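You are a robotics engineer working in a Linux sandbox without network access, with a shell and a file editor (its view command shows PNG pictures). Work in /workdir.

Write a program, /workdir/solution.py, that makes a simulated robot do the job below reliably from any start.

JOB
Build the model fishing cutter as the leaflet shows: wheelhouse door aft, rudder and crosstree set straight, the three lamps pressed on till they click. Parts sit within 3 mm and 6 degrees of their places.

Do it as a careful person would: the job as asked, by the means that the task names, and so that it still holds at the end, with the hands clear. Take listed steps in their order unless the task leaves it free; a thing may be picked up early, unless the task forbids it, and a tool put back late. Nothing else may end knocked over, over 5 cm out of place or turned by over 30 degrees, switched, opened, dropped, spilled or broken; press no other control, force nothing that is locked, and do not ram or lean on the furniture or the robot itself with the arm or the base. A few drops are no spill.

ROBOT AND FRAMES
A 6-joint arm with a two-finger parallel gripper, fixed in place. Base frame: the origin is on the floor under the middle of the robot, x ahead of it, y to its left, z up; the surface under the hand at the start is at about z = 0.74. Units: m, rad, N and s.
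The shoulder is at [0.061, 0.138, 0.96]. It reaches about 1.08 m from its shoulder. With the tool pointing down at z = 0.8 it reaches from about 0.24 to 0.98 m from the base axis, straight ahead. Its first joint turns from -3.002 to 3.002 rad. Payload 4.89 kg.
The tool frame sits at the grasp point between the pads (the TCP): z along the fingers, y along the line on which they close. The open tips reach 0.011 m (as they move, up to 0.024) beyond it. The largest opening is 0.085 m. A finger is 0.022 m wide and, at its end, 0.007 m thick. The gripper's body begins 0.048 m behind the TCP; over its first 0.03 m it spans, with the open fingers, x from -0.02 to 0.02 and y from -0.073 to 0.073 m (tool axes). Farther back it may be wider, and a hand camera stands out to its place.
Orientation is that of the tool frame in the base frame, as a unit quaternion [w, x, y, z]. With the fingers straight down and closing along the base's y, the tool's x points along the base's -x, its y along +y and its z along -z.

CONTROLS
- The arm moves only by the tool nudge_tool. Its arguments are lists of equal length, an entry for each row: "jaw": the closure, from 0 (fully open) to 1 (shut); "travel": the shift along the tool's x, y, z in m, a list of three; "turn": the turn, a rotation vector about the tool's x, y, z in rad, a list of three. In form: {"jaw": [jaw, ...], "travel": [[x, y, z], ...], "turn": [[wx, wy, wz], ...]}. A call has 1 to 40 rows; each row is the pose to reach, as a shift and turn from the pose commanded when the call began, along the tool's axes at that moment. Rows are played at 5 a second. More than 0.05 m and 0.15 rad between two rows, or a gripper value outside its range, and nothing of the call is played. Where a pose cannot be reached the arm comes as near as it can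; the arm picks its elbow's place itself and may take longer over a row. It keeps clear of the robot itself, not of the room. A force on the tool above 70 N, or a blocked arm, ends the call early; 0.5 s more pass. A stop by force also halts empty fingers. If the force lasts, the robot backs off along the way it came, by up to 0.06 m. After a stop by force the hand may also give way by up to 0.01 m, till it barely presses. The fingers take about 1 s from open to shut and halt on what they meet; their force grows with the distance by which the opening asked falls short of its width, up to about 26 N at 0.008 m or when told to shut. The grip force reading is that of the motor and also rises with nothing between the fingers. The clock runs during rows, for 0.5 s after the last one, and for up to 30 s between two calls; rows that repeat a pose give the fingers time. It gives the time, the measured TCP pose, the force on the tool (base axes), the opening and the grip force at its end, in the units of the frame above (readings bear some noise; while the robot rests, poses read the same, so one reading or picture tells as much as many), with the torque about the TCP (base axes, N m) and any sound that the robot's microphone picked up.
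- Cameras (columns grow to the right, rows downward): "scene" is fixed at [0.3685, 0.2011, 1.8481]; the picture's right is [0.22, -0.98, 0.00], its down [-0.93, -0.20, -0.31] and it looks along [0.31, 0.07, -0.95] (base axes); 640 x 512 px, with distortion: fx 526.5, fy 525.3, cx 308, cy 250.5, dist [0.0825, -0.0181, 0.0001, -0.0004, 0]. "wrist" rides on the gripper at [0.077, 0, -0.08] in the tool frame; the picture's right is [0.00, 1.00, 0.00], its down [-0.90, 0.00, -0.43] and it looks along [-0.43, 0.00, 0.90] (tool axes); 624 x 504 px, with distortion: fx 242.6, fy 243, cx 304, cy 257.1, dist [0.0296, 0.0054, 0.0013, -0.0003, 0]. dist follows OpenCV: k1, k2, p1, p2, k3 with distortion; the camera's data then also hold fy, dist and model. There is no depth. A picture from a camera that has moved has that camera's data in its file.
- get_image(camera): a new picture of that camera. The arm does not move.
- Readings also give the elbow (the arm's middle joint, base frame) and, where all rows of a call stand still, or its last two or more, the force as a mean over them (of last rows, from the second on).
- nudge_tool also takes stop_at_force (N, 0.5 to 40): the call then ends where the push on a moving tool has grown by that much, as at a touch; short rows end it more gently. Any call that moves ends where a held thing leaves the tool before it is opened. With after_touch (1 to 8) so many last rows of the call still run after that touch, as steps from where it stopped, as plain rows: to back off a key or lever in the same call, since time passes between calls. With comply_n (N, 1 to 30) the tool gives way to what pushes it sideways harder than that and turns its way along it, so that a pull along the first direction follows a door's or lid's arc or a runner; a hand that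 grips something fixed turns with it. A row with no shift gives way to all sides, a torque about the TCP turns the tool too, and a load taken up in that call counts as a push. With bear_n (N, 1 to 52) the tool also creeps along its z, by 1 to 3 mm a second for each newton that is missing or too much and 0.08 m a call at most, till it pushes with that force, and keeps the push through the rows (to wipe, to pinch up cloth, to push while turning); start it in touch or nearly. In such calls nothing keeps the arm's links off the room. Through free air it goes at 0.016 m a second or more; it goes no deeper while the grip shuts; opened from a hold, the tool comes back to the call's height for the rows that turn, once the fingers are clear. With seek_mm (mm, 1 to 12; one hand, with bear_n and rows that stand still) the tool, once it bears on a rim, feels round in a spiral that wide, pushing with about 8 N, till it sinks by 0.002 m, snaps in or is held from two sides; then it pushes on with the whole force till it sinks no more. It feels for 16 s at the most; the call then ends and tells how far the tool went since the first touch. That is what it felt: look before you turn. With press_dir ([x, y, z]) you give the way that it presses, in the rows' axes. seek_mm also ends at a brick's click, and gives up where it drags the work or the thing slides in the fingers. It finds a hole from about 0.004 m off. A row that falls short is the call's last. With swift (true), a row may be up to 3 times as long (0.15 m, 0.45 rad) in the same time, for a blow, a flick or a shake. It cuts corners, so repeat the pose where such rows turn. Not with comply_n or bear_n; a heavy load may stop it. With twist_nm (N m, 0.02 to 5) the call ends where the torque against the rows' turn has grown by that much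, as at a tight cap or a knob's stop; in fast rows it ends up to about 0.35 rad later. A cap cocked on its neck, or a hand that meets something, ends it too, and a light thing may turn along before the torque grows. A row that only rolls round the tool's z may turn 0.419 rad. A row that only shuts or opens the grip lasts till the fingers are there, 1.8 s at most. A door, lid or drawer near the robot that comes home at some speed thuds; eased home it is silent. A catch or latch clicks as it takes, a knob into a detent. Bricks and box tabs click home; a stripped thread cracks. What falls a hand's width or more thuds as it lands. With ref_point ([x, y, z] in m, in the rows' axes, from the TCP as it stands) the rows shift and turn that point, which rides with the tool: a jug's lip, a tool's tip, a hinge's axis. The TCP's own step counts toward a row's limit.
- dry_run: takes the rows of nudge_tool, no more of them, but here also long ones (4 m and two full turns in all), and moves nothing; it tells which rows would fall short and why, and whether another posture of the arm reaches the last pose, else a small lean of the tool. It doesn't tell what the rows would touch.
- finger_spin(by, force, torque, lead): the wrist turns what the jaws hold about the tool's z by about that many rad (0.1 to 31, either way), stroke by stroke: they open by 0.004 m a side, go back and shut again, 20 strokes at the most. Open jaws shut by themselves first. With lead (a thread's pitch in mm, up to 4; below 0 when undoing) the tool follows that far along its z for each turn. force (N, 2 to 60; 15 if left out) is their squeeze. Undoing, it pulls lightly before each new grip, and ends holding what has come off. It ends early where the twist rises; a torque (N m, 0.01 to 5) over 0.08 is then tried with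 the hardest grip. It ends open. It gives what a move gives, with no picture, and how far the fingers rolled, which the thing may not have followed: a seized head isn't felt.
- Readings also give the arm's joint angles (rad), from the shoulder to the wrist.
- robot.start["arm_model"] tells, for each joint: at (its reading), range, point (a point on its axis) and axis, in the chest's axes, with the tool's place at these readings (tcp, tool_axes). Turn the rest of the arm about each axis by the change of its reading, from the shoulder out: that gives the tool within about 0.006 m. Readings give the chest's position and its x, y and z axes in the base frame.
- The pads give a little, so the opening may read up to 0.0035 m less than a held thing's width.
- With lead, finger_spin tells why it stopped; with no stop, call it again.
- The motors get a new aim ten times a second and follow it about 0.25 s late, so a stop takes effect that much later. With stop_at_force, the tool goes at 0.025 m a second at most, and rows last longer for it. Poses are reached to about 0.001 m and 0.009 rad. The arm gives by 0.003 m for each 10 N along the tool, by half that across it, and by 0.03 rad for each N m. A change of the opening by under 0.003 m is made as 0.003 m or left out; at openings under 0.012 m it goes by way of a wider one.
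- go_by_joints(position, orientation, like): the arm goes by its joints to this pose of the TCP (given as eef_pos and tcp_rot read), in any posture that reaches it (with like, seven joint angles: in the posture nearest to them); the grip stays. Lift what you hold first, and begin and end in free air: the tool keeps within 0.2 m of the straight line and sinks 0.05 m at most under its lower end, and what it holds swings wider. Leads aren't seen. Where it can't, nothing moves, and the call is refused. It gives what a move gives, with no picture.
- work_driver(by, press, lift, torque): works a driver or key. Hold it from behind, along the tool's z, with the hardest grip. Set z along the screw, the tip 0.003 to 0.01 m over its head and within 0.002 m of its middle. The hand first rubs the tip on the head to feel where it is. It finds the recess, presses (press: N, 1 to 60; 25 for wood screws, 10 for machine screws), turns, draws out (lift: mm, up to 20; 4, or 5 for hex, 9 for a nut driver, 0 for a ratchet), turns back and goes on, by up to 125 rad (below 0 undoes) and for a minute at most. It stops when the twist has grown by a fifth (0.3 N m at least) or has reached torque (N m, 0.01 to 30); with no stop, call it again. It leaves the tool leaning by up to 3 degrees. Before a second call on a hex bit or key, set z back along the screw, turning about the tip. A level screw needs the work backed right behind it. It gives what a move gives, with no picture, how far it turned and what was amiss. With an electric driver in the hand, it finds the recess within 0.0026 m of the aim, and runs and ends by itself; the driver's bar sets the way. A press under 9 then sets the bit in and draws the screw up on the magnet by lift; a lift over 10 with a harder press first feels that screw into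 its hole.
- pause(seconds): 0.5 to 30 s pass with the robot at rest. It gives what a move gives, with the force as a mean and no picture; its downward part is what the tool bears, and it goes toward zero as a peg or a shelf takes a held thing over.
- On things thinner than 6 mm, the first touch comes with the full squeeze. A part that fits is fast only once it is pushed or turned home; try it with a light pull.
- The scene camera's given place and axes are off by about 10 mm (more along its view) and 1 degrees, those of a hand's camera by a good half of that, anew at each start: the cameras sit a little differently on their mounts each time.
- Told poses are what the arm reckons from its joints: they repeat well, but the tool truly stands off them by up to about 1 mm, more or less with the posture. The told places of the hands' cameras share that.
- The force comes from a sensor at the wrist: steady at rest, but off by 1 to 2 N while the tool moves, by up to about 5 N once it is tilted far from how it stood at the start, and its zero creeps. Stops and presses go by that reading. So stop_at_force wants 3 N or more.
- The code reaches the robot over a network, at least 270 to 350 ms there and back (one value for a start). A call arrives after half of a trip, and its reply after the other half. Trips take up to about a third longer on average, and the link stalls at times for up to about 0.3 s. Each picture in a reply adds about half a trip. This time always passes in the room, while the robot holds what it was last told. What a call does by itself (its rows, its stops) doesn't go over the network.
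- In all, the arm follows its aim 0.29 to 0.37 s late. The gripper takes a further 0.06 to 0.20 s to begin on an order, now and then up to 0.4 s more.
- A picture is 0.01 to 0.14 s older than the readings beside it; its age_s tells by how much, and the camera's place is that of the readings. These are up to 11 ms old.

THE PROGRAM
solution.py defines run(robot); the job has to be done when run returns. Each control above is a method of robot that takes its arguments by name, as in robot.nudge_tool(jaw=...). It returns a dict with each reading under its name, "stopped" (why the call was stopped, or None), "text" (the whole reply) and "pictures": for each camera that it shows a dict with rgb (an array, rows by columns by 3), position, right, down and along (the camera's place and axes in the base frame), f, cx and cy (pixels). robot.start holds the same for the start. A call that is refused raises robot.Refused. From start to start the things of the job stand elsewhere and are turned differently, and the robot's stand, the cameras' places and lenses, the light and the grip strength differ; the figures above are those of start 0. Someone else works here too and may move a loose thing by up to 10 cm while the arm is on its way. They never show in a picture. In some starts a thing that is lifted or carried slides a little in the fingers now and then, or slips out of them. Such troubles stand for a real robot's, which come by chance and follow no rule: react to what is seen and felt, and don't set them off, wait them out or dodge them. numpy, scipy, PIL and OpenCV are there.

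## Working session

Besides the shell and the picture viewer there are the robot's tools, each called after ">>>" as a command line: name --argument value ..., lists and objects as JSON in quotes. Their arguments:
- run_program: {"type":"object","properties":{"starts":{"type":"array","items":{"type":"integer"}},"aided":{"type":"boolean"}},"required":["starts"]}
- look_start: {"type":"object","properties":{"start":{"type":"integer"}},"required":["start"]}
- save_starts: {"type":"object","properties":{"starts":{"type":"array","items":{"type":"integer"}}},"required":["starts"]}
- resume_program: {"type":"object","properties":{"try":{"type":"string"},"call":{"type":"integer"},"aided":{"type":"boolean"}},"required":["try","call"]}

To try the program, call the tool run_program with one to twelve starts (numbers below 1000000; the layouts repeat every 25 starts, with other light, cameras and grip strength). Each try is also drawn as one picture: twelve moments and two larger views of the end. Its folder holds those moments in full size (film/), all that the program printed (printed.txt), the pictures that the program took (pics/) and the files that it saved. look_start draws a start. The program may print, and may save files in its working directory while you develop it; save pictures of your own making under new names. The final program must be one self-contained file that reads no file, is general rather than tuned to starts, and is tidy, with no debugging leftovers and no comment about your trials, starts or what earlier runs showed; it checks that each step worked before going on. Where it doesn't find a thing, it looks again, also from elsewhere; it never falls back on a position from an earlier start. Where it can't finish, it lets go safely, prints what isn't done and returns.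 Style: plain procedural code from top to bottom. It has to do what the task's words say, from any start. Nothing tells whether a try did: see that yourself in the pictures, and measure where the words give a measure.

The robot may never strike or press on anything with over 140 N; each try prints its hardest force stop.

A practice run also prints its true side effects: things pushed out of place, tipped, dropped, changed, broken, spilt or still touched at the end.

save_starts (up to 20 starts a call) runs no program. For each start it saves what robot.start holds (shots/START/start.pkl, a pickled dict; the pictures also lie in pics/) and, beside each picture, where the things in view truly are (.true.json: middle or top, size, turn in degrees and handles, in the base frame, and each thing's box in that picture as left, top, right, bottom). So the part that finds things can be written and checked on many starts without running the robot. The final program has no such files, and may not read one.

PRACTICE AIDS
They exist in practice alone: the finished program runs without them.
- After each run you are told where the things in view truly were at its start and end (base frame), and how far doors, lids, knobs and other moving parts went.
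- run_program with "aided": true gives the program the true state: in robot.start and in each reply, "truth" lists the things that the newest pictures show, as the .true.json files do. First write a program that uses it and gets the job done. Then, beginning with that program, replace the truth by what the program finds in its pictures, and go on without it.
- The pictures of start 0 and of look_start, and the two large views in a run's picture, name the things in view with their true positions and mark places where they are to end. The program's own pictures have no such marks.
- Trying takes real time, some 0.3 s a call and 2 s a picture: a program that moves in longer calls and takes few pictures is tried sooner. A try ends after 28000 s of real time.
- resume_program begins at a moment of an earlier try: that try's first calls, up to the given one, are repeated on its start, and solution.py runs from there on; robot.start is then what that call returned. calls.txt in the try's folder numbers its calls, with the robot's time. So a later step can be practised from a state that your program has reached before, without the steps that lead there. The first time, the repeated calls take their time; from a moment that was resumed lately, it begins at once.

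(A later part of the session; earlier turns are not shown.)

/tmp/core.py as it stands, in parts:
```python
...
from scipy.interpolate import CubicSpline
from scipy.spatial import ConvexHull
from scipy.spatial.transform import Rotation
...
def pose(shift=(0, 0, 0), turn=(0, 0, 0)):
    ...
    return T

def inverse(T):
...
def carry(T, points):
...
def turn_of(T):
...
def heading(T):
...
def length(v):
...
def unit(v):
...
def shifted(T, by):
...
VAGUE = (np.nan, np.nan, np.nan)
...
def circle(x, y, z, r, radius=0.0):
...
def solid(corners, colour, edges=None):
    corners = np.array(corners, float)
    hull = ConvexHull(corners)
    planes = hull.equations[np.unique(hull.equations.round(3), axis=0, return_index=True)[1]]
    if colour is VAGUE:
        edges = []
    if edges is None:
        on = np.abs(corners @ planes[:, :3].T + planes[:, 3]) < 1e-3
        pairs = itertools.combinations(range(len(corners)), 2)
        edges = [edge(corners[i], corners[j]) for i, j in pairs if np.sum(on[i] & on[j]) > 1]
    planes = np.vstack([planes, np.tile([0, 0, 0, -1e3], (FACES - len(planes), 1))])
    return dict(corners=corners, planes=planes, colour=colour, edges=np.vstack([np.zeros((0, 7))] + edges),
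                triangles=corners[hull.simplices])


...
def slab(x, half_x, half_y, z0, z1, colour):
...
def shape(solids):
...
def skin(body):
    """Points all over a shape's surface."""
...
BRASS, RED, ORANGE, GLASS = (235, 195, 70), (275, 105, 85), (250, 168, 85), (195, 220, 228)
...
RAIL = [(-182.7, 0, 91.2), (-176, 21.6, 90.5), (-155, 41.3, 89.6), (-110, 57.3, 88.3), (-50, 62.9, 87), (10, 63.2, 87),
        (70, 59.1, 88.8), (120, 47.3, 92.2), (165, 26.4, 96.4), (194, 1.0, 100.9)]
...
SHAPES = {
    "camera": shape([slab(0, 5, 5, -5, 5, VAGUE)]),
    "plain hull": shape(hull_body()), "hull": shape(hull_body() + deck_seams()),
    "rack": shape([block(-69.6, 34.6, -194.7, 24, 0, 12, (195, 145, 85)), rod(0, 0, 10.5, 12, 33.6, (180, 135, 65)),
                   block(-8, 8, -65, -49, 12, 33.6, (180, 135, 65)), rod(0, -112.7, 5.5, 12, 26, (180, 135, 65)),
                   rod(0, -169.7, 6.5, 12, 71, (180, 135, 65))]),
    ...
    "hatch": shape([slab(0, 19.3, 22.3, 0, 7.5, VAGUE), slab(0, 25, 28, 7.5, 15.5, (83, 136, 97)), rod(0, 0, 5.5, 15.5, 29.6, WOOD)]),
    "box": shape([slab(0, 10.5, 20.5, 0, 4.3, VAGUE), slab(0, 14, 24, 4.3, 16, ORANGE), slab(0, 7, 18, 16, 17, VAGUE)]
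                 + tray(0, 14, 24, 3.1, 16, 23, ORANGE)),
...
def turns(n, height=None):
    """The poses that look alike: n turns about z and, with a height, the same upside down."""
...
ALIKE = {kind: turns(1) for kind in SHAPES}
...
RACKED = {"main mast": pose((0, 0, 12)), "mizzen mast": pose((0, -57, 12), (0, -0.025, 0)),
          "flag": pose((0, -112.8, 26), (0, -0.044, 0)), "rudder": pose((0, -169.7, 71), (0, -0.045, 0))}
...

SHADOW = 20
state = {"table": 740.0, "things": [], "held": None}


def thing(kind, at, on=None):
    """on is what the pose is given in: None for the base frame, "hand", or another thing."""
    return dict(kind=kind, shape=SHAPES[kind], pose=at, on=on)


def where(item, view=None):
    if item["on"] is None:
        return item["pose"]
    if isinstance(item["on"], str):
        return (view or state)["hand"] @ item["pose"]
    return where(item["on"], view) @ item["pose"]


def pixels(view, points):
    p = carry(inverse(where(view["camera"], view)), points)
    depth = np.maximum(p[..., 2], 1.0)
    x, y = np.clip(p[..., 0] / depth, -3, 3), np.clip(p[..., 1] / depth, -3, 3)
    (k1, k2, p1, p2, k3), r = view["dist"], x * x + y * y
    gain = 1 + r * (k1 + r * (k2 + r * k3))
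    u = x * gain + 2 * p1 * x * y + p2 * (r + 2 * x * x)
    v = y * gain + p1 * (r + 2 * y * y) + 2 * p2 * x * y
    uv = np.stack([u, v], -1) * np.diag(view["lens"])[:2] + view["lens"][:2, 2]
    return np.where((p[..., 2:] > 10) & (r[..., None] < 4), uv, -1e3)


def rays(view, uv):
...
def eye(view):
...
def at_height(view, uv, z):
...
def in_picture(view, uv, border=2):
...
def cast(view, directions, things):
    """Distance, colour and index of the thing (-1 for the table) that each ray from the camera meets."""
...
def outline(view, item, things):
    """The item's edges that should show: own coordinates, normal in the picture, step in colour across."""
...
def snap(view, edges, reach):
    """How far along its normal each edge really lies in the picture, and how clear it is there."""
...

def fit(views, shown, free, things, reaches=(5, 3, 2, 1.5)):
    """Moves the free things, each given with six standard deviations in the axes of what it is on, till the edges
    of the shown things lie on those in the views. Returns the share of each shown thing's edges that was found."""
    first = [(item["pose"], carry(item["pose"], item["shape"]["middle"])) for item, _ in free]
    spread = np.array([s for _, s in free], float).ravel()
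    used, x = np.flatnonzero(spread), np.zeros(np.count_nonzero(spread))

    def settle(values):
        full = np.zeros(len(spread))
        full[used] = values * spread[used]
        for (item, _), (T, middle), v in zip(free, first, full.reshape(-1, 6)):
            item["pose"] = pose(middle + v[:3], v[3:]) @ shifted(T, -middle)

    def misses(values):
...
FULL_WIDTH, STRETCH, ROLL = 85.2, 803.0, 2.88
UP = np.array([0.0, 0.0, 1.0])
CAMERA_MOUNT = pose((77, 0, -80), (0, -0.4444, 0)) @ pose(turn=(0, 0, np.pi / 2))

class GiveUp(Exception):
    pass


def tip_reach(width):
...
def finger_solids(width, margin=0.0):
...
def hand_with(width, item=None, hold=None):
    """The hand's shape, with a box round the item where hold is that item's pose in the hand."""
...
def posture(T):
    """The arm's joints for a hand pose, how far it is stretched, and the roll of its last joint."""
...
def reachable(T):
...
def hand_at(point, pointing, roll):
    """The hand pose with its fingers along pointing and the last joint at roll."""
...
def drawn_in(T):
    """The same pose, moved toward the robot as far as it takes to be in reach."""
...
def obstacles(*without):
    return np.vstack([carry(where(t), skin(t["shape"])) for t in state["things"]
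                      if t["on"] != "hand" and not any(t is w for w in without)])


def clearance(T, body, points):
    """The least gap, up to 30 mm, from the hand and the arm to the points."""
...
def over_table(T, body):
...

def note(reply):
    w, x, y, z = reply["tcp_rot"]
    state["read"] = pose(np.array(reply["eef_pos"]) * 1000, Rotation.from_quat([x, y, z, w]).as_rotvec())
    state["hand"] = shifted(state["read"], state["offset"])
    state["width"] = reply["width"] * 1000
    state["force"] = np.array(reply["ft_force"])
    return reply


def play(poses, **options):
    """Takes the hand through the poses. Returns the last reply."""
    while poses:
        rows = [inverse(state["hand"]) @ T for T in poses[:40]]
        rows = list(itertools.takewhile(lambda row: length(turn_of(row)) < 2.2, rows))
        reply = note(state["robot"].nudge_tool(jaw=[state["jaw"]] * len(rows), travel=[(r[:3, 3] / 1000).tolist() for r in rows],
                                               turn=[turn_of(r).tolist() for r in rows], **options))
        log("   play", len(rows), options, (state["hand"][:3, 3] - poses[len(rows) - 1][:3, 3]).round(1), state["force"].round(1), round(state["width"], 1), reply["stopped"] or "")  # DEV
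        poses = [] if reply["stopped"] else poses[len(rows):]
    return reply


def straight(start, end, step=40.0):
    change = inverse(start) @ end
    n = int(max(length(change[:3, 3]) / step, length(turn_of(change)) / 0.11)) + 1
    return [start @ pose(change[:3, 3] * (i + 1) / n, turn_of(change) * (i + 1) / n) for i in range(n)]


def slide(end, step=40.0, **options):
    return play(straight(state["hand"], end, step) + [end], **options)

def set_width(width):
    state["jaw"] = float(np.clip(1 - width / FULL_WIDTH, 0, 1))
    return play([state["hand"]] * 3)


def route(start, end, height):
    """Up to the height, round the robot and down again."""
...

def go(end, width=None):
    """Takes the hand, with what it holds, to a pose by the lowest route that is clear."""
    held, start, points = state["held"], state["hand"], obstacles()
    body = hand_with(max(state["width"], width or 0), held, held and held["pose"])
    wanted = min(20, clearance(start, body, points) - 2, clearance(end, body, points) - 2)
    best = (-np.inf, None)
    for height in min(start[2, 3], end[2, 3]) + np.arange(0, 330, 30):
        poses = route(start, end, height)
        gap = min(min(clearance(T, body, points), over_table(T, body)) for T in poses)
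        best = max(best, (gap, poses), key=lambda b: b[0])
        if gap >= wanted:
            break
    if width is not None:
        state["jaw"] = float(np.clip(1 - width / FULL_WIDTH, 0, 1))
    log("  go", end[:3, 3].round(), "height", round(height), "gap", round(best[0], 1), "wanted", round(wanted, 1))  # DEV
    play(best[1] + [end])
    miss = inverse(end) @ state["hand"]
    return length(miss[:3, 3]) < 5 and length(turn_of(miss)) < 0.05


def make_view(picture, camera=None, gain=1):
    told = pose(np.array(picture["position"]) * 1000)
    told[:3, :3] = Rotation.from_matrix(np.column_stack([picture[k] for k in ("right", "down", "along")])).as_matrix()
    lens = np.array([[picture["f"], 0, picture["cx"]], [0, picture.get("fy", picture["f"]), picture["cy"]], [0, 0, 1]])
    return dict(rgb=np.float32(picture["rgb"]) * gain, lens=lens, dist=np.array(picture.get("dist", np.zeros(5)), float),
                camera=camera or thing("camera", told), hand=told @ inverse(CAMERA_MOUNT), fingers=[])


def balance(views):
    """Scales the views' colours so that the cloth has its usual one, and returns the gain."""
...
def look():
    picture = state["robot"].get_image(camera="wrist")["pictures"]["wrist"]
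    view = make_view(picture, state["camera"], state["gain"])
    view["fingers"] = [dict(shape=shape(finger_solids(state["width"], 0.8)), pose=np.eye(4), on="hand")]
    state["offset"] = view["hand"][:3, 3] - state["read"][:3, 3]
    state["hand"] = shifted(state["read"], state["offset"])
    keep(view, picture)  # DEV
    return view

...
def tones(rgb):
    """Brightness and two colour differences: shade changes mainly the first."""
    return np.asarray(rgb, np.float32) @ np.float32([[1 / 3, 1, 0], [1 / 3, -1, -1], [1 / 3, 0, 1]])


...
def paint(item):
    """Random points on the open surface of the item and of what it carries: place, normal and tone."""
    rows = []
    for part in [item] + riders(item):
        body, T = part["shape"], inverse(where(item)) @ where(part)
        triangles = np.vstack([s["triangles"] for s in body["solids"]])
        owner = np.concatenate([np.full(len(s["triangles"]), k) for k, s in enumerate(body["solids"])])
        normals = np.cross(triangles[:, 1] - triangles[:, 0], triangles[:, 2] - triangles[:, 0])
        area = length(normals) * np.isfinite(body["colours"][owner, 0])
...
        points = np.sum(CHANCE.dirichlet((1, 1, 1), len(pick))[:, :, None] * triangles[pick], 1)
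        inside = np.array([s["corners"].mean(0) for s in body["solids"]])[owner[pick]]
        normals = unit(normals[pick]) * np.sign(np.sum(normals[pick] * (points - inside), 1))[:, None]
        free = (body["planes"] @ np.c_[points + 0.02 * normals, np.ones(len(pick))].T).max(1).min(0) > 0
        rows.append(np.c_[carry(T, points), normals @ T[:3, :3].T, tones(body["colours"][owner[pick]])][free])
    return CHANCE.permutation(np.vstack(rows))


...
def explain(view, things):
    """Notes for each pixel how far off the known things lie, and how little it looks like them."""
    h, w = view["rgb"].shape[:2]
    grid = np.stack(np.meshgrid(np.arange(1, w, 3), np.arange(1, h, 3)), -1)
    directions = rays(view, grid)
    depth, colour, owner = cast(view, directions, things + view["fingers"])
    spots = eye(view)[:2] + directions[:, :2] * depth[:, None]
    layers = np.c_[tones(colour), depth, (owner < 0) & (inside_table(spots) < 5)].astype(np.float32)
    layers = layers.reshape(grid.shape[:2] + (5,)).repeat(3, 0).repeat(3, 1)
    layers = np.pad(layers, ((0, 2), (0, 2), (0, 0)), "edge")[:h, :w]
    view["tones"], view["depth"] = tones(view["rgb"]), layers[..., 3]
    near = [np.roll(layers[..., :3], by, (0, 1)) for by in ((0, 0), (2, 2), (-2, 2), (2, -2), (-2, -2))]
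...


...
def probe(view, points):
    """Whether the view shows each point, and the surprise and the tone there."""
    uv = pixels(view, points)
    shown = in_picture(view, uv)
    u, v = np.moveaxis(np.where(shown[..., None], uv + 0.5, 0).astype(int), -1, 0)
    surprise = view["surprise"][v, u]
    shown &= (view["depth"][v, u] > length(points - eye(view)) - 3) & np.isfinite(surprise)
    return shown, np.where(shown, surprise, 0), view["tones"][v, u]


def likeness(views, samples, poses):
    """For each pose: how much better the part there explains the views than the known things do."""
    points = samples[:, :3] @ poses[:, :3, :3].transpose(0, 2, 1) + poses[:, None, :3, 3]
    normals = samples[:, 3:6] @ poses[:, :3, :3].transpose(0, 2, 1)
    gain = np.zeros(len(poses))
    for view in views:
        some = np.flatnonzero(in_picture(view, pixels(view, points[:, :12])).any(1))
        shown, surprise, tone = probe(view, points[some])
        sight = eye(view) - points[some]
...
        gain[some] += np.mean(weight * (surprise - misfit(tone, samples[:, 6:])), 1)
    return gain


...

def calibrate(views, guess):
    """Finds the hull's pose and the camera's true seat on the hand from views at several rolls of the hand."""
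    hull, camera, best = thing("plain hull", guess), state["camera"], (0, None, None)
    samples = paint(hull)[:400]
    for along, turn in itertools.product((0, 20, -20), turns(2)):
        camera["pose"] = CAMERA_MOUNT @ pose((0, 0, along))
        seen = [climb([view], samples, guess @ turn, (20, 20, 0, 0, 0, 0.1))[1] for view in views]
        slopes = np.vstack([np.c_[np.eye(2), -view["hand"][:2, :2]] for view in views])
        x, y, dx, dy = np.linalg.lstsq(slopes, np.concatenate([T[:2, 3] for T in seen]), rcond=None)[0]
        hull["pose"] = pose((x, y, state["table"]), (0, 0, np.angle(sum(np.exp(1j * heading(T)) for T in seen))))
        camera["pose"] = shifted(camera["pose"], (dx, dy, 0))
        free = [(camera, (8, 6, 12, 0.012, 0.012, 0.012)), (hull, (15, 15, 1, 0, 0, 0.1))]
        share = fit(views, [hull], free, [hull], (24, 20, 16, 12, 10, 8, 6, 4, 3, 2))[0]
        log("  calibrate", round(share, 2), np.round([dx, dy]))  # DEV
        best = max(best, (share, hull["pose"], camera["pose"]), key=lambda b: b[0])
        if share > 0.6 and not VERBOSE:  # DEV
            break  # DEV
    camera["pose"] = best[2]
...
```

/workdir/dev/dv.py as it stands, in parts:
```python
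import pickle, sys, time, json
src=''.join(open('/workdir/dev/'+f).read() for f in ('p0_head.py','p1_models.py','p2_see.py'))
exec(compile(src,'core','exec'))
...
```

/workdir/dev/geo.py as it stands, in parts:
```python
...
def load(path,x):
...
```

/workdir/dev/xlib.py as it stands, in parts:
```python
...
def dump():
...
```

View /workdir/v/a.png

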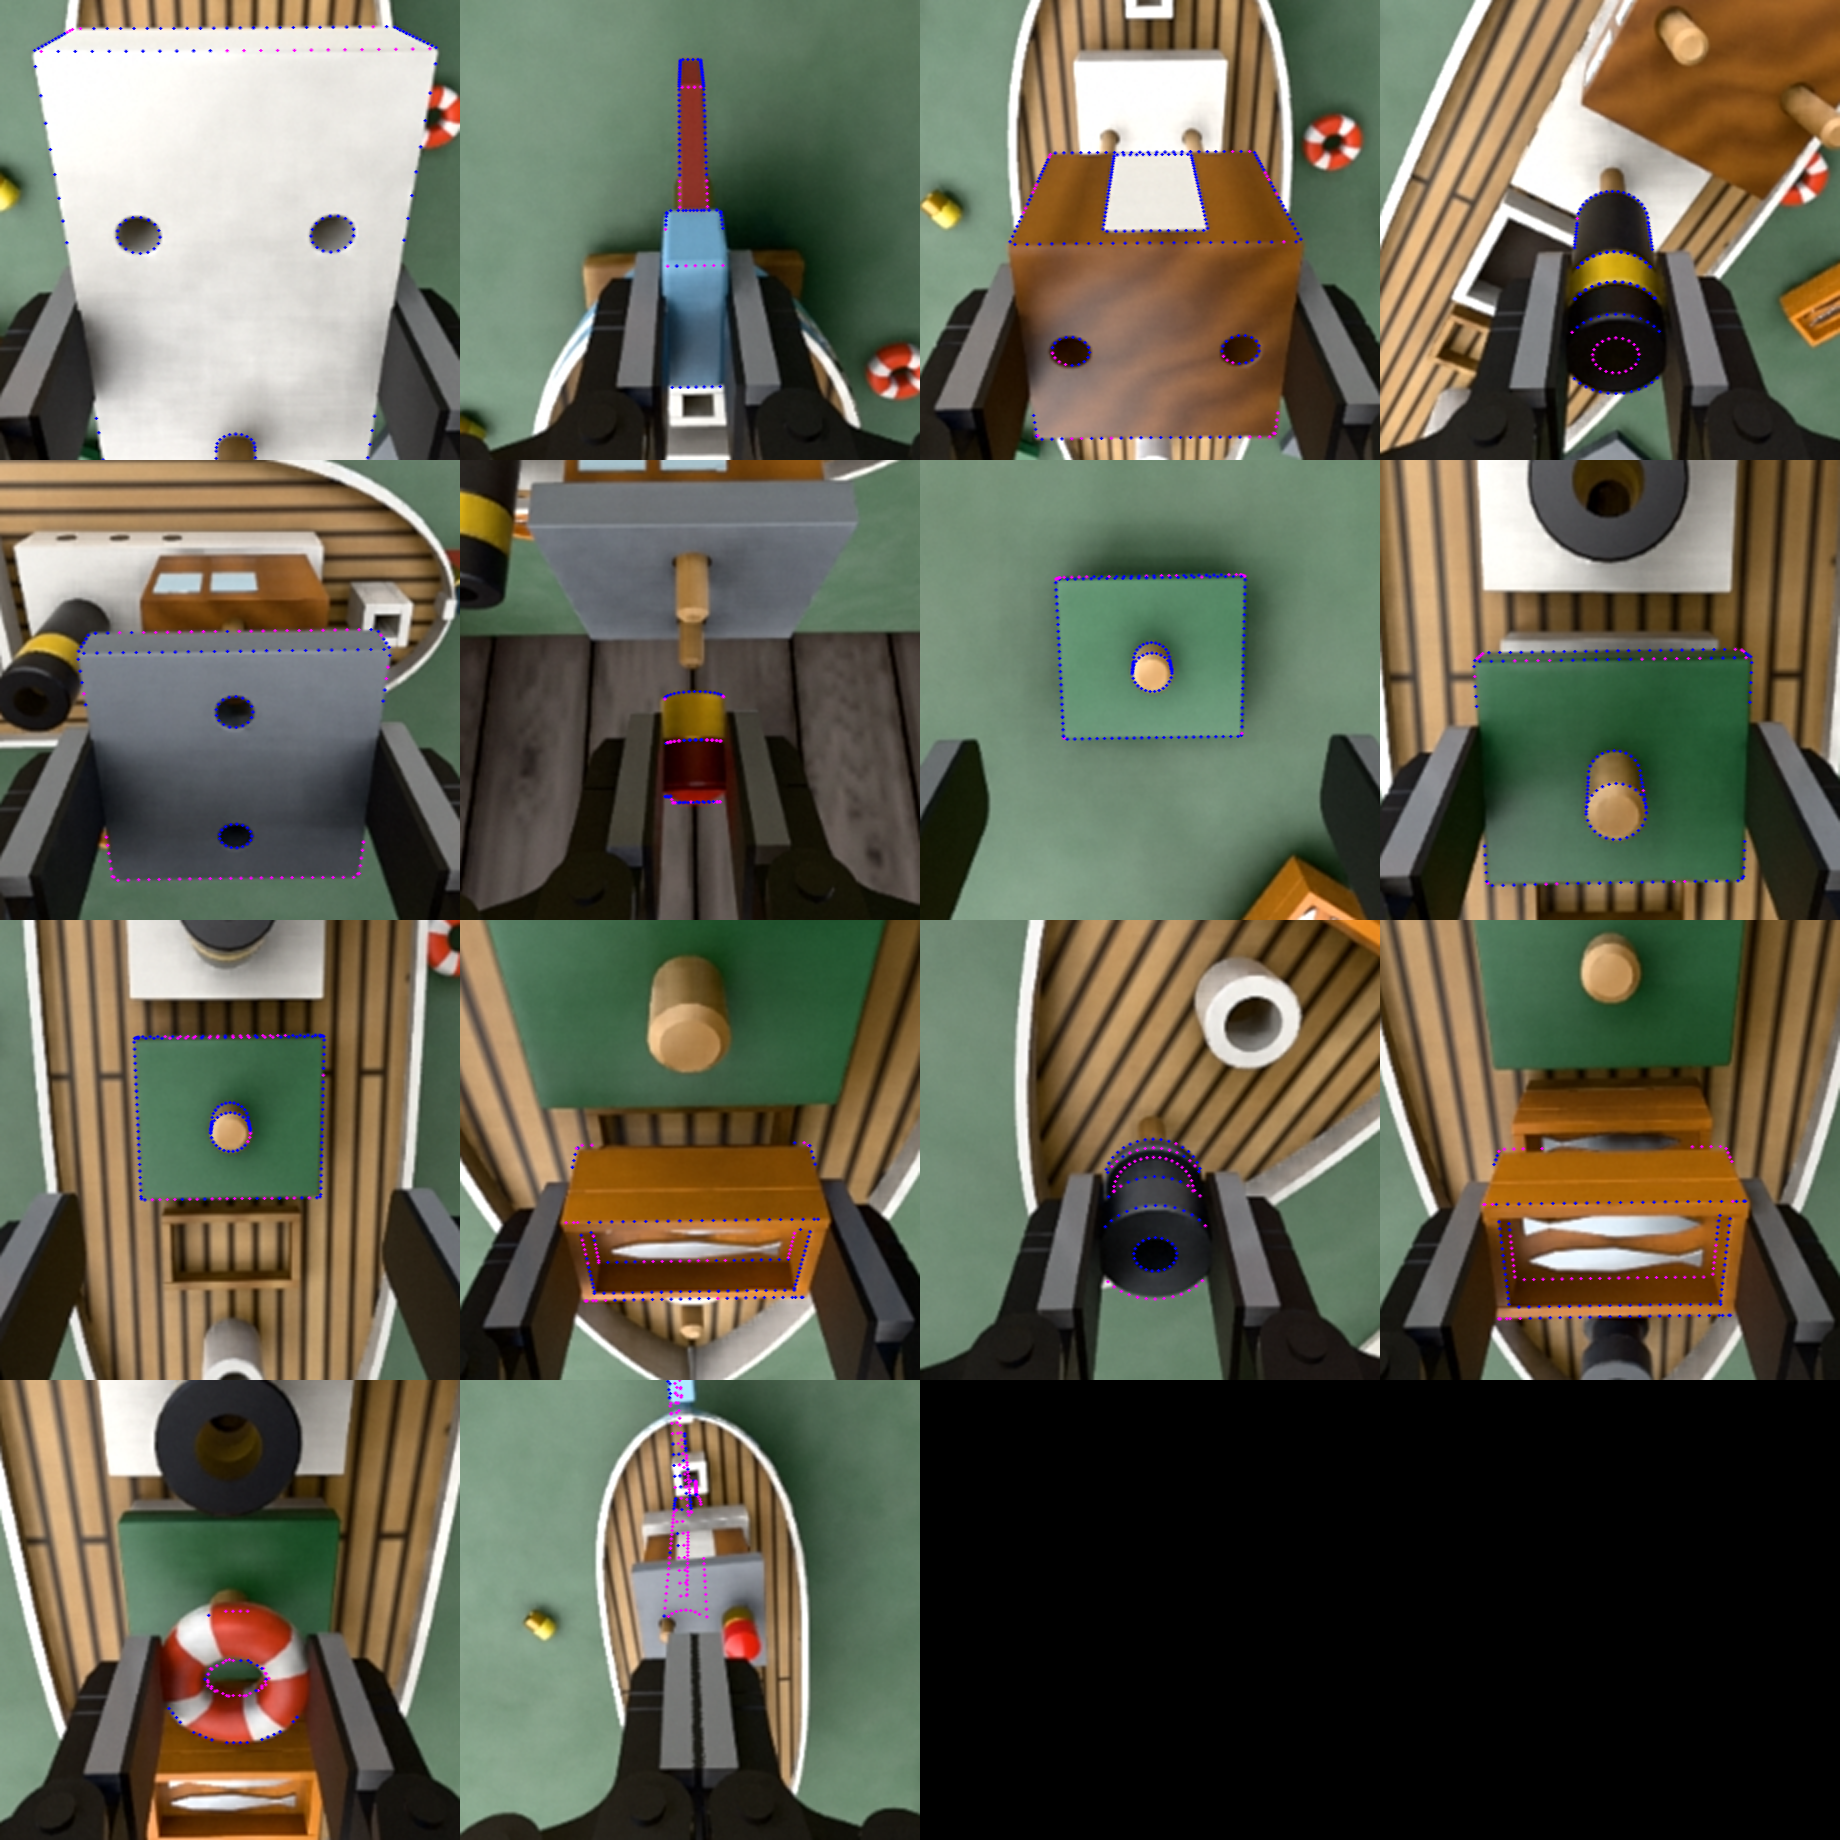

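```bash
cd /workdir/dev; python - <<'EOF'
s=open('p1_models.py').read()
s=s.replace('shape([slab(0, 10.5, 20.5, 0, 4.3, VAGUE), slab(0, 14, 24, 4.3, 16, ORANGE)','shape([slab(0, 10.5, 20.5, 0, 4.3, (190, 115, 45)), slab(0, 14, 24, 4.3, 16, ORANGE)')
a=s.index('LOOSE = ')
s=s[:a]+'''
# The leaflet's order: part, what carries it, its place on that, and how far it slides onto its pin or into its socket.
STEPS = [("casing", "hull", (-81.5, 0, 82), 80), ("rudder", "hull", (-193.3, 0, 76), 24),
         ("wheelhouse", "hull", (-101.5, 0, 102), 60), ("funnel", "casing", (32, 0, 20), 20),
         ("roof", "hull", (-101.5, 0, 142.2), 20),
         ("green lamp", "hull", (-101.5, -16, 150.7), 11.5), ("red lamp", "hull", (-101.5, 16, 150.7), 11.5),
         ("hatch", "hull", (5.5, 0, 86.3), 7.5), ("box", "hull", (55.5, 0, 84.4), 4.3), ("capstan", "hull", (139.5, 0, 82), 16),
         ("upper box", "box", (0, 0, 18.7), 4.3), ("lifebuoy", "hatch", (0, 0, 15.5), 15.5),
         ("mizzen mast", "hull", (-154.5, 0, 82), 22), ("main mast", "hull", (95.5, 0, 82), 22),
         ("flag", "mizzen mast", (0, 0, 119.3), 18), ("crosstree", "main mast", (0, 0, 105), 35),
         ("yellow lamp", "main mast", (0, 0, 128.5), 11.5)]
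'''
open('p1_models.py','w').write(s)

s=open('p2_see.py').read()
a=s.index('SHADOW = '); b=s.index('def where')
s=s[:a]+'''SHADOW = 20
CHANCE = np.random.default_rng(0)
state = {}


def thing(kind, at, on=None):
    """on is what the pose is given in: None for the base frame, "hand", or another thing."""
    return dict(kind=kind, shape=SHAPES[kind], pose=at, on=on, lost=False, fell=False, clicked=False)


def is_lost(item):
    return item["lost"] or isinstance(item["on"], dict) and is_lost(item["on"])


def known():
    return [item for item in state["kit"].values() if not is_lost(item)]


def riders(item):
    above = [other for other in state["kit"].values() if other["on"] is item]
    return above + [rider for other in above for rider in riders(other)]


def all_but(*items):
    return [other for other in known() if not any(other is item for item in items)]


'''+s[b:]
s=s.replace('''def fit(views, shown, free, things, reaches=(5, 3, 2, 1.5)):''','''def displaced(T, about, step):
    middle = carry(T, about)
    return pose(middle + step[:3], step[3:]) @ shifted(T, -middle)


def fit(views, shown, free, reaches=(5, 3, 2, 1.5)):''')
s=s.replace('''    first = [(item["pose"], carry(item["pose"], item["shape"]["middle"])) for item, _ in free]
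''','''    first, things = [item["pose"] for item, _ in free], all_but(*shown) + shown
''').replace('''        for (item, _), (T, middle), v in zip(free, first, full.reshape(-1, 6)):
            item["pose"] = pose(middle + v[:3], v[3:]) @ shifted(T, -middle)
''','''        for (item, _), T, step in zip(free, first, full.reshape(-1, 6)):
            item["pose"] = displaced(T, item["shape"]["middle"], step)
''')
s+='''

def refit(views, item, spread, tries, reaches=(8, 5, 3, 2, 1.5)):
    """Fits the item from its present pose and from others round it, and keeps the best."""
    first, best = item["pose"], (-1, None)
    for k in range(tries):
        item["pose"] = displaced(first, item["shape"]["middle"], CHANCE.normal(size=6) * spread * (k > 0))
        share = fit(views, [item], [(item, spread)], reaches)[0]
        best = max(best, (share, item["pose"]), key=lambda b: b[0])
    item["pose"] = best[1]
    return best[0]


def best_views(views, item, count):
    """Those of the views that show the item largest."""
    others, sizes = all_but(item, *riders(item)), []
    for view in views:
        points = carry(where(item, view), CHANCE.permutation(item["shape"]["edges"])[:80, :3])
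        distance = length(points - eye(view))
        free = cast(view, unit(points - eye(view)), others + view["fingers"])[0] > distance - 3
        share = np.mean(free & in_picture(view, pixels(view, points)))
        sizes.append(share / distance.mean() * (share > 0.35))
    return [views[i] for i in np.argsort(sizes)[::-1][:count] if sizes[i]]
'''
open('p2_see.py','w').write(s)

s=open('p3_arm.py').read()
s=s.replace('''class GiveUp(Exception):
    pass
''','''class Mishap(Exception):
    """A move did not do what it should: the step is begun anew."""


class GiveUp(Exception):
    """The job can't be finished."""
''')
s=s.replace('''    return np.vstack([carry(where(t), skin(t["shape"])) for t in state["things"]
                      if t["on"] != "hand" and not any(t is w for w in without)])
''','''    return np.vstack([np.zeros((0, 3))] + [carry(where(t), skin(t["shape"])) for t in all_but(state["held"], *without)])
''')
a=s.index('def note'); b=s.index('def straight')
s=s[:a]+'''def note(reply):
    w, x, y, z = reply["tcp_rot"]
    state["read"] = pose(np.array(reply["eef_pos"]) * 1000, Rotation.from_quat([x, y, z, w]).as_rotvec())
    state["hand"] = shifted(state["read"], state["offset"])
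    state["width"] = reply["width"] * 1000
    state["sounds"] += str(reply.get("heard") or "")


def play(poses, **options):
    """Takes the hand through the poses. Returns whether it was stopped on the way."""
    while poses:
        rows = [inverse(state["hand"]) @ T for T in poses[:40]]
        rows = list(itertools.takewhile(lambda row: length(turn_of(row)) < 2.2, rows))
        reply = state["robot"].nudge_tool(jaw=[state["jaw"]] * len(rows), travel=[(row[:3, 3] / 1000).tolist() for row in rows],
                                          turn=[turn_of(row).tolist() for row in rows], **options)
        note(reply)
        log_play(reply, poses[len(rows) - 1], len(rows), options)  # DEV
        item = state["held"]
        if item and state["width"] < state["grip"] - 4:
            item.update(pose=where(item), on=None, lost=True, fell=True)
            state["held"] = None
            raise Mishap(f"the {item['kind']} slipped out")
        if reply["stopped"]:
            return True
        poses = poses[len(rows):]
    return False


'''+s[b:]
s=s.replace('''    state["jaw"] = float(np.clip(1 - width / FULL_WIDTH, 0, 1))
    return play([state["hand"]] * 3)
''','''    state["jaw"] = float(np.clip(1 - width / FULL_WIDTH, 0, 1))
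    play([state["hand"]] * 4)
''')
a=s.index('def go('); b=s.index('def make_view')
s=s[:a]+'''def go(end, width=None):
    """Takes the hand, with what it holds, to a pose by the lowest route that is clear."""
    held, start, points = state["held"], state["hand"], obstacles()
    body = hand_with(max(state["width"], width or 0), held, held and held["pose"])

    def room(T):
        return min(clearance(T, body, points), over_table(T, body) - 35)

    tight = [(T[:3, 3], min(room(T) - 2, 20)) for T in (start, end)]
    best = (-np.inf, None)
    for height in min(start[2, 3], end[2, 3]) + np.arange(0, 330, 30):
        poses = route(start, end, height)
        spare = min(room(T) - min([20] + [gap for at, gap in tight if length((T[:3, 3] - at)[:2]) < 12]) for T in poses)
        best = max(best, (spare, poses), key=lambda b: b[0])
        if spare >= 0:
            break
    if width is not None:
        state["jaw"] = float(np.clip(1 - width / FULL_WIDTH, 0, 1))
    log("  go", end[:3, 3].round(), "height", round(height), "spare", round(best[0], 1), [round(g) for _, g in tight])  # DEV
    play(best[1] + [end])
    miss = inverse(end) @ state["hand"]
    return length(miss[:3, 3]) < 6 and length(turn_of(miss)) < 0.06


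'''+s[b:]
s=s.replace('''    view["fingers"] = [dict(shape=shape(finger_solids(state["width"], 0.8)), pose=np.eye(4), on="hand")]
''','''    view["fingers"] = [dict(shape=shape(finger_solids(state["width"], 0.8)), pose=np.eye(4), on="hand")]
''')
open('p3_arm.py','w').write(s)
EOF
cat > p4_plan.py <<'EOF'

# ---------------------------------------------------------------- how each part may be held


def grip(axis, x, z, width, lowest=1.5):
    """The pads close along this axis of the part, round a point of it, and stay so far above its foot."""
    turn = {"x": (0, 0, np.pi / 2), "y": (0, 0, 0), "z": (np.pi / 2, 0, 0)}[axis]
    return dict(frame=pose((x, 0, z), turn), width=width, lowest=lowest)


LAMP_GRIPS = [grip("y", 0, 18.5, 14.6)]
GRIPS = {"casing": [grip("y", 6, 14, 56), grip("z", 0, 10, 20)],
         "wheelhouse": [grip("y", 0, 33, 49.5), grip("x", 0, 33, 48)],
         "roof": [grip("y", 0, 5, 58), grip("x", 0, 5, 56)],
         "funnel": [grip("y", 0, 36, 20), grip("y", 0, 22, 20)],
         "hatch": [grip("y", 0, 12, 56, 8.5), grip("x", 0, 12, 50, 8.5)],
         "box": [grip("y", 0, 17, 48, 7), grip("x", 0, 17, 28, 7)],
         "capstan": [grip("y", 0, 20, 24)],
         "crosstree": [grip("x", 0, 5, 14), grip("y", 0, 5, 68)],
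         "lifebuoy": [grip("y", 0, 5, 33, 1.0)],
         "red lamp": LAMP_GRIPS, "green lamp": LAMP_GRIPS, "yellow lamp": LAMP_GRIPS,
         "main mast": [grip("y", 0, 94, 11.5)],
         "mizzen mast": [grip("y", 0, 101, 11.6), grip("x", 0, 130, 5.8)],
         "flag": [grip("y", 0, 20, 14), grip("x", -17.7, 18, 49.5)],
         "rudder": [grip("y", -8, 12, 11.6), grip("x", -10.9, 12, 30.8)]}
OPEN_TO_TAKE, OPEN_TO_LEAVE, STAND_OFF, MOST_LEAN = 15.0, 9.0, 50.0, 1.12


def backed(T, by):
    return T @ pose((0, 0, -by))


def lean(T):
    return np.arccos(np.clip(-T[..., 2, 2], -1, 1))


def seated_hand(body, hold, width, lowest, ups):
    """Raises a hand, given in the part's axes, till its pads clear what the part rests on."""
    tip = tip_reach(width)
    hand = backed(hold, tip - 10)
    for up in ups:
        floor = (body["corners"] @ up).min() + (lowest if up[2] > 0.9 else 1.2)
        hand = shifted(hand, up * max(0, floor - (carry(hand, [(-11, 0, tip), (11, 0, tip)]) @ up).min()))
    middle = carry(inverse(hand), hold[:3, 3])
    return hand if abs(middle[0]) < 10 and middle[2] < tip + 1.5 else None


def best_end(places, hand, width, opening, rise, points):
    """The place at which this hold leaves the arm most reach and the fingers most room, as (cost, place)."""
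    ranked, shut, opened = [], hand_with(width), hand_with(min(width + opening, FULL_WIDTH))
    for P in places:
        T = P @ hand
        way = [T, backed(T, STAND_OFF), shifted(T, UP * rise)]
        if all(reachable(W) for W in way) and over_table(T, shut) > 0.3:
            _, stretch, roll = posture(way[1])
            ranked.append((0.15 * roll ** 2 + (max(0, stretch - 770) / 25) ** 2, P, way))
    best = (np.inf, None)
    for cost, P, way in sorted(ranked, key=lambda r: r[0]):
        if cost < best[0]:
            gap = min([clearance(way[0], shut, points)] + [clearance(W, opened, points) for W in way])
            if gap > 1:
                best = min(best, (cost + (max(0, 6 - gap) / 4) ** 2, P), key=lambda b: b[0])
    return best


def upright_holds(places, hold):
    """Those of the places at which the pads close most nearly level and the hand comes from above."""
    hands = places @ hold
    slope = np.abs(hands[:, 2, 1]) + 9 * (lean(hands) > MOST_LEAN)
    return places[slope < min(slope.min() + 0.05, 0.3)]


def plan_hold(item, ends, rise, lean_cost):
    """The best way to hold the item on its way to one of the ends, or None."""
    kind, points, best = item["kind"], obstacles(item), dict(cost=np.inf)
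    alike, pitches = np.array(ALIKE[kind]), np.radians(sorted(range(-165, 181, 15), key=abs))
    firsts, lasts = where(item) @ alike, np.vstack([end @ alike for end in ends])
    for (rank, choice), pitch, side in itertools.product(enumerate(GRIPS[kind]), pitches, turns(1 + len(alike) % 2)):
        hold, width = choice["frame"] @ side @ pose(turn=(0, pitch, 0)) @ pose(turn=(np.pi, 0, 0)), choice["width"]
        starts, stops = upright_holds(firsts, hold), upright_holds(lasts, hold)
        if not len(starts) or not len(stops):
            continue
        cost = 3 * lean(starts[0] @ hold) ** 2 + lean_cost * lean(stops[0] @ hold) ** 2 + rank * (0.2 if len(alike) > 1 else 3)
        hand = seated_hand(item["shape"], hold, width, choice["lowest"], [starts[0][2, :3], stops[0][2, :3]])
        if hand is None or cost > best["cost"]:
            continue
        take_cost, take = best_end(starts, hand, width, OPEN_TO_TAKE, 35, points)
        if cost + take_cost < best["cost"]:
            leave_cost, leave = best_end(stops, hand, width, OPEN_TO_LEAVE, rise + 12, points)
            if cost + take_cost + leave_cost < best["cost"]:
                turned = inverse(where(item)) @ take
                best = dict(cost=cost + take_cost + leave_cost, hand=turned @ hand, width=width, end=leave @ inverse(turned))
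    return best if best["cost"] < np.inf else None


def free_spots(item, count):
    """Spots on the table, in easy reach and with room round them."""
    spots = table_grid(30)
    radius = length(spots - state["shoulder"][:2])
    spots = spots[(inside_table(spots) > 55) & (radius > 430) & (radius < 800)]
    room = np.minimum(KDTree(obstacles(item)[:, :2]).query(spots)[0] - item["shape"]["radius"], 110)
    score = room - 0.04 * length(spots - where(item)[:2, 3]) + 10 * CHANCE.normal(size=len(spots))
    return spots[np.argsort(-score)[:count]]


def on_table(spots, rest):
    return [pose((x, y, state["table"]), (0, 0, a)) @ rest for x, y in spots for a in np.arange(8) * np.pi / 4]


def plan_regrip(item):
    """A move to a free spot from which the part can be taken better: upright if that can be done."""
    spots = free_spots(item, 3)
    for rest in sorted(rests(item["kind"]), key=lambda T: -T[2, 2]):
        plan = plan_hold(item, on_table(spots, rest), 20, 3)
        if plan:
            return plan
    return None
EOF
cat > p5_find.py <<'EOF'

# ---------------------------------------------------------------- finding things by their colours

FLAT = np.array([1, 1, 0, 0, 0, 1])
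SEEN, FOUND = 0.42, 0.55


def outline_table(views):
    spots = [np.zeros((0, 2))]
    for view in views:
        rgb = cv2.blur(view["rgb"], (3, 3))
        green = (rgb[..., 1] > 1.12 * rgb[..., 0]) & (rgb[..., 1] > 1.1 * rgb[..., 2]) & (rgb[..., 1] > 50)
        _, label, stats, _ = cv2.connectedComponentsWithStats(cv2.erode(green.astype(np.uint8), np.ones((3, 3))))
        uv = np.argwhere((label > 0) & (stats[label, 4] > 2500))[::5, ::-1]
        if len(uv):
            spots.append(at_height(view, uv, state["table"])[:, :2])
    if len(spots) == 1:
        raise GiveUp("the table does not show")
    state["corners"] = cv2.boxPoints(cv2.minAreaRect(np.float32(np.vstack(spots)))).astype(float)
    state["sides"] = ConvexHull(state["corners"]).equations


def inside_table(spots):
    return -(np.asarray(spots)[..., :2] @ state["sides"][:, :2].T + state["sides"][:, 2]).max(-1)


def table_grid(spacing):
    spans = (np.arange(low, high, spacing) for low, high in zip(state["corners"].min(0), state["corners"].max(0)))
    spots = np.stack(np.meshgrid(*spans), -1).reshape(-1, 2)
    return spots[inside_table(spots) > 0]


def tones(rgb):
    """Brightness and two colour differences: shade changes mainly the first."""
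    return np.asarray(rgb, np.float32) @ np.float32([[1 / 3, 1, 0], [1 / 3, -1, -1], [1 / 3, 0, 1]])


def misfit(seen, wanted):
    bright, red, blue = np.moveaxis(seen - wanted, -1, 0)
    bright = bright - np.clip(bright, -50 - 0.4 * wanted[..., 0], 50)
    tolerance = 13 + 0.22 * np.hypot(wanted[..., 1], wanted[..., 2])
    return 1 - np.exp(-(bright / 30) ** 2 - (red ** 2 + blue ** 2) / tolerance ** 2)


def paint(item):
    """Random points on the open surface of the item and of what it carries: place, normal and tone."""
    rows = []
    for part in [item] + riders(item):
        body, T = part["shape"], inverse(where(item)) @ where(part)
        triangles = np.vstack([s["triangles"] for s in body["solids"]])
        owner = np.concatenate([np.full(len(s["triangles"]), k) for k, s in enumerate(body["solids"])])
        normals = np.cross(triangles[:, 1] - triangles[:, 0], triangles[:, 2] - triangles[:, 0])
        area = length(normals) * np.isfinite(body["colours"][owner, 0])
        pick = CHANCE.choice(len(area), int(area.sum() * 150 / item["shape"]["radius"] ** 2), p=area / area.sum())
        points = np.sum(CHANCE.dirichlet((1, 1, 1), len(pick))[:, :, None] * triangles[pick], 1)
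        inside = np.array([s["corners"].mean(0) for s in body["solids"]])[owner[pick]]
        normals = unit(normals[pick]) * np.sign(np.sum(normals[pick] * (points - inside), 1))[:, None]
        free = (body["planes"] @ np.c_[points + 0.02 * normals, np.ones(len(pick))].T).max(1).min(0) > 0
        rows.append(np.c_[carry(T, points), normals @ T[:3, :3].T, tones(body["colours"][owner[pick]])][free])
    return CHANCE.permutation(np.vstack(rows))[:400]


def explain(view):
    """Notes for each pixel how far off the known things lie, and how little it looks like them."""
    h, w = view["rgb"].shape[:2]
    grid = np.stack(np.meshgrid(np.arange(1, w + 1, 3), np.arange(1, h + 1, 3)), -1)
    directions = rays(view, grid)
    depth, colour, owner = cast(view, directions, known() + view["fingers"])
    beyond = (owner < 0) & (inside_table(eye(view) + directions * depth[:, None]) < 5)
    layers = np.float32(np.c_[tones(colour), depth, beyond]).reshape(grid.shape[:2] + (5,)).repeat(3, 0).repeat(3, 1)[:h, :w]
    view["tones"], view["depth"] = tones(view["rgb"]), layers[..., 3]
    near = [np.roll(layers[..., :3], by, (0, 1)) for by in ((0, 0), (2, 2), (-2, 2), (2, -2), (-2, -2))]
    view["surprise"] = np.where(layers[..., 4], 0.6, np.min([misfit(view["tones"], tone) for tone in near], 0))


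def probe(view, points):
    """Whether the view shows each point, and the surprise and the tone there."""
    uv = pixels(view, points)
    shown = in_picture(view, uv)
    u, v = np.moveaxis(np.where(shown[..., None], uv + 0.5, 0).astype(int), -1, 0)
    surprise = view["surprise"][v, u]
    shown &= (view["depth"][v, u] > length(points - eye(view)) - 3) & np.isfinite(surprise)
    return shown, np.where(shown, surprise, 0), view["tones"][v, u]


def likeness(views, samples, poses):
    """For each pose: how much better the part there explains the views than the known things do."""
    points = samples[:, :3] @ poses[:, :3, :3].transpose(0, 2, 1) + poses[:, None, :3, 3]
    normals = samples[:, 3:6] @ poses[:, :3, :3].transpose(0, 2, 1)
    gain = np.zeros(len(poses))
    for view in views:
        some = np.flatnonzero(in_picture(view, pixels(view, points[:, :12])).any(1))
        shown, surprise, tone = probe(view, points[some])
        sight = eye(view) - points[some]
        weight = shown * np.maximum(np.sum(normals[some] * unit(sight), -1), 0) * 300 / length(sight)
        gain[some] += np.mean(weight * (surprise - misfit(tone, samples[:, 6:])), 1)
    return gain


def climb(views, samples, T, spread):
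    """A random search for the likeliest pose near T. Returns its likeness and the pose."""
    about = samples[:, :3].mean(0)
    for scale in (1, 1, 0.7, 0.5, 0.3, 0.2):
        poses = np.array([T] + [displaced(T, about, step) for step in CHANCE.normal(size=(60, 6)) * spread * scale])
        score = likeness(views, samples, poses)
        T = poses[score.argmax()]
    return score.max(), T


@functools.lru_cache(None)
def rests(kind):
    """The ways in which a part can lie on a flat top at height 0, the steadiest first."""
    body, downs = SHAPES[kind], []
    planes, middle = ConvexHull(body["corners"]).equations, skin(body).mean(0)
    heights = -(planes[:, :3] @ middle + planes[:, 3])
    for i in np.argsort(heights):
        steady = np.max(planes[:, :3] @ (middle + planes[i, :3] * heights[i]) + planes[:, 3]) < 1e-3 and heights[i] < 52
        if steady and all(down @ S[:3, :3] @ planes[i, :3] < 0.8 for down in downs for S in ALIKE[kind]):
            downs.append(planes[i, :3])
    lying = [pose(turn=Rotation.align_vectors([-UP], [down])[0].as_rotvec()) for down in downs]
    return [shifted(T, -UP * carry(T, body["corners"])[:, 2].min()) for T in lying]


def guesses(views, item, ways, on_deck=False):
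    """The likeliest poses of the item, resting in one of these ways on the table or the deck, best first."""
    body, samples, found = item["shape"], paint(item), []
    spacing = np.clip(body["radius"] / 5, 5, 30)
    spots, floor, free = table_grid(spacing), state["table"], FLAT
    if on_deck:
        x, y, _ = carry(inverse(state["kit"]["hull"]["pose"]), np.c_[spots, 0 * spots[:, 0]]).T
        spots, floor, free = spots[np.abs(y) < np.interp(x, *np.transpose(RAIL)[:2], -1, -1)], floor + 86, 1
    for rest in ways:
        upper = samples[samples[:, 3:6] @ rest[2, :3] > -0.3]
        middle = carry(rest, upper[upper[:, 3:6] @ rest[2, :3] > 0.3, :3]).mean(0)
        points = np.c_[spots, np.full(len(spots), floor + middle[2])]
        shown, surprise = np.sum([probe(view, points)[:2] for view in views], 0)
        seeds = points[np.argsort(-surprise / (shown + 0.5))[:min(500, np.sum(surprise > 0.3 * shown + 0.1))]]
        turned = [pose(turn=(0, 0, a)) @ shifted(rest, -middle) for a in np.arange(16) * np.pi / 8]
        poses = np.tile(turned, (len(seeds), 1, 1))
        poses[:, :3, 3] += np.repeat(seeds, len(turned), 0)
        score, middles = likeness(views, upper[:40], poses), poses[:, :3, :3] @ body["middle"] + poses[:, :3, 3]
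        for _ in range(4):
            if score.max(initial=0) > 0:
                best = score.argmax()
                found.append(climb(views, samples, poses[best], free * np.r_[[0.6 * spacing] * 3, [0.25] * 3]) + (free,))
                score[length(middles - middles[best]) < body["radius"]] = 0
    return sorted((guess for guess in found if guess[0] > 0.02), key=lambda guess: -guess[0])


def match(views, item, found):
    """Fits the item's edges at each guess, turned every way. Keeps the best pose and returns the share of edges found."""
    body, samples, best = item["shape"], paint(item), (0, 0, item["pose"])
    slack = max(body["radius"] / 12, 3)
    reaches = (20, 14, 10, 7) * bool(slack > 8) + (5, 3, 2, 1.5)
    for (_, T, free), quarter in itertools.product([guess for guess in found[:6] if guess[0] > 0.4 * found[0][0]], range(4)):
        spread = free * np.r_[[slack] * 3, [0.15] * 3]
        score, item["pose"] = climb(views, samples, displaced(T, body["middle"], np.r_[0, 0, 0, UP * quarter * np.pi / 2]), spread)
        showing = best_views(views, item, 4)
        if score > 0.45 * found[0][0] and showing:
            share = np.mean(fit(showing, [item] + riders(item), [(item, 1.5 * spread)], reaches))
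            log("      ", item["kind"], round(score, 2), round(share, 2), six(item["pose"]))  # DEV
            best = max(best, (share + 0.3 * score / found[0][0], share, item["pose"]), key=lambda b: b[0])
    item["pose"] = best[2]
    return best[1]


def locate(views, item):
    """Looks for a lost thing in the views: first the way it usually lies, then every way and on the deck too."""
    kind, last = item["kind"], item["pose"]
    for view in views:
        explain(view)
    share = 0
    if not item["fell"] and kind not in RACKED:
        share = match(views, item, guesses(views, item, rests(kind)[:1] if "lamp" in kind else [np.eye(4)]))
    if share < FOUND and kind in GRIPS:
        found = guesses(views, item, rests(kind)) + guesses(views, item, rests(kind), on_deck=True)
        for T in [last] + places_for(item):
            found.append(climb(views, paint(item), T, np.array([3, 3, 6, 0.1, 0.1, 0.2])) + (1,))
        share = match(views, item, sorted((guess for guess in found if guess[0] > 0.02), key=lambda guess: -guess[0]))
    item["lost"] = share < FOUND
    if item["lost"]:
        item["pose"] = last
    log(" locate", kind, round(share, 2), six(item["pose"]))  # DEV


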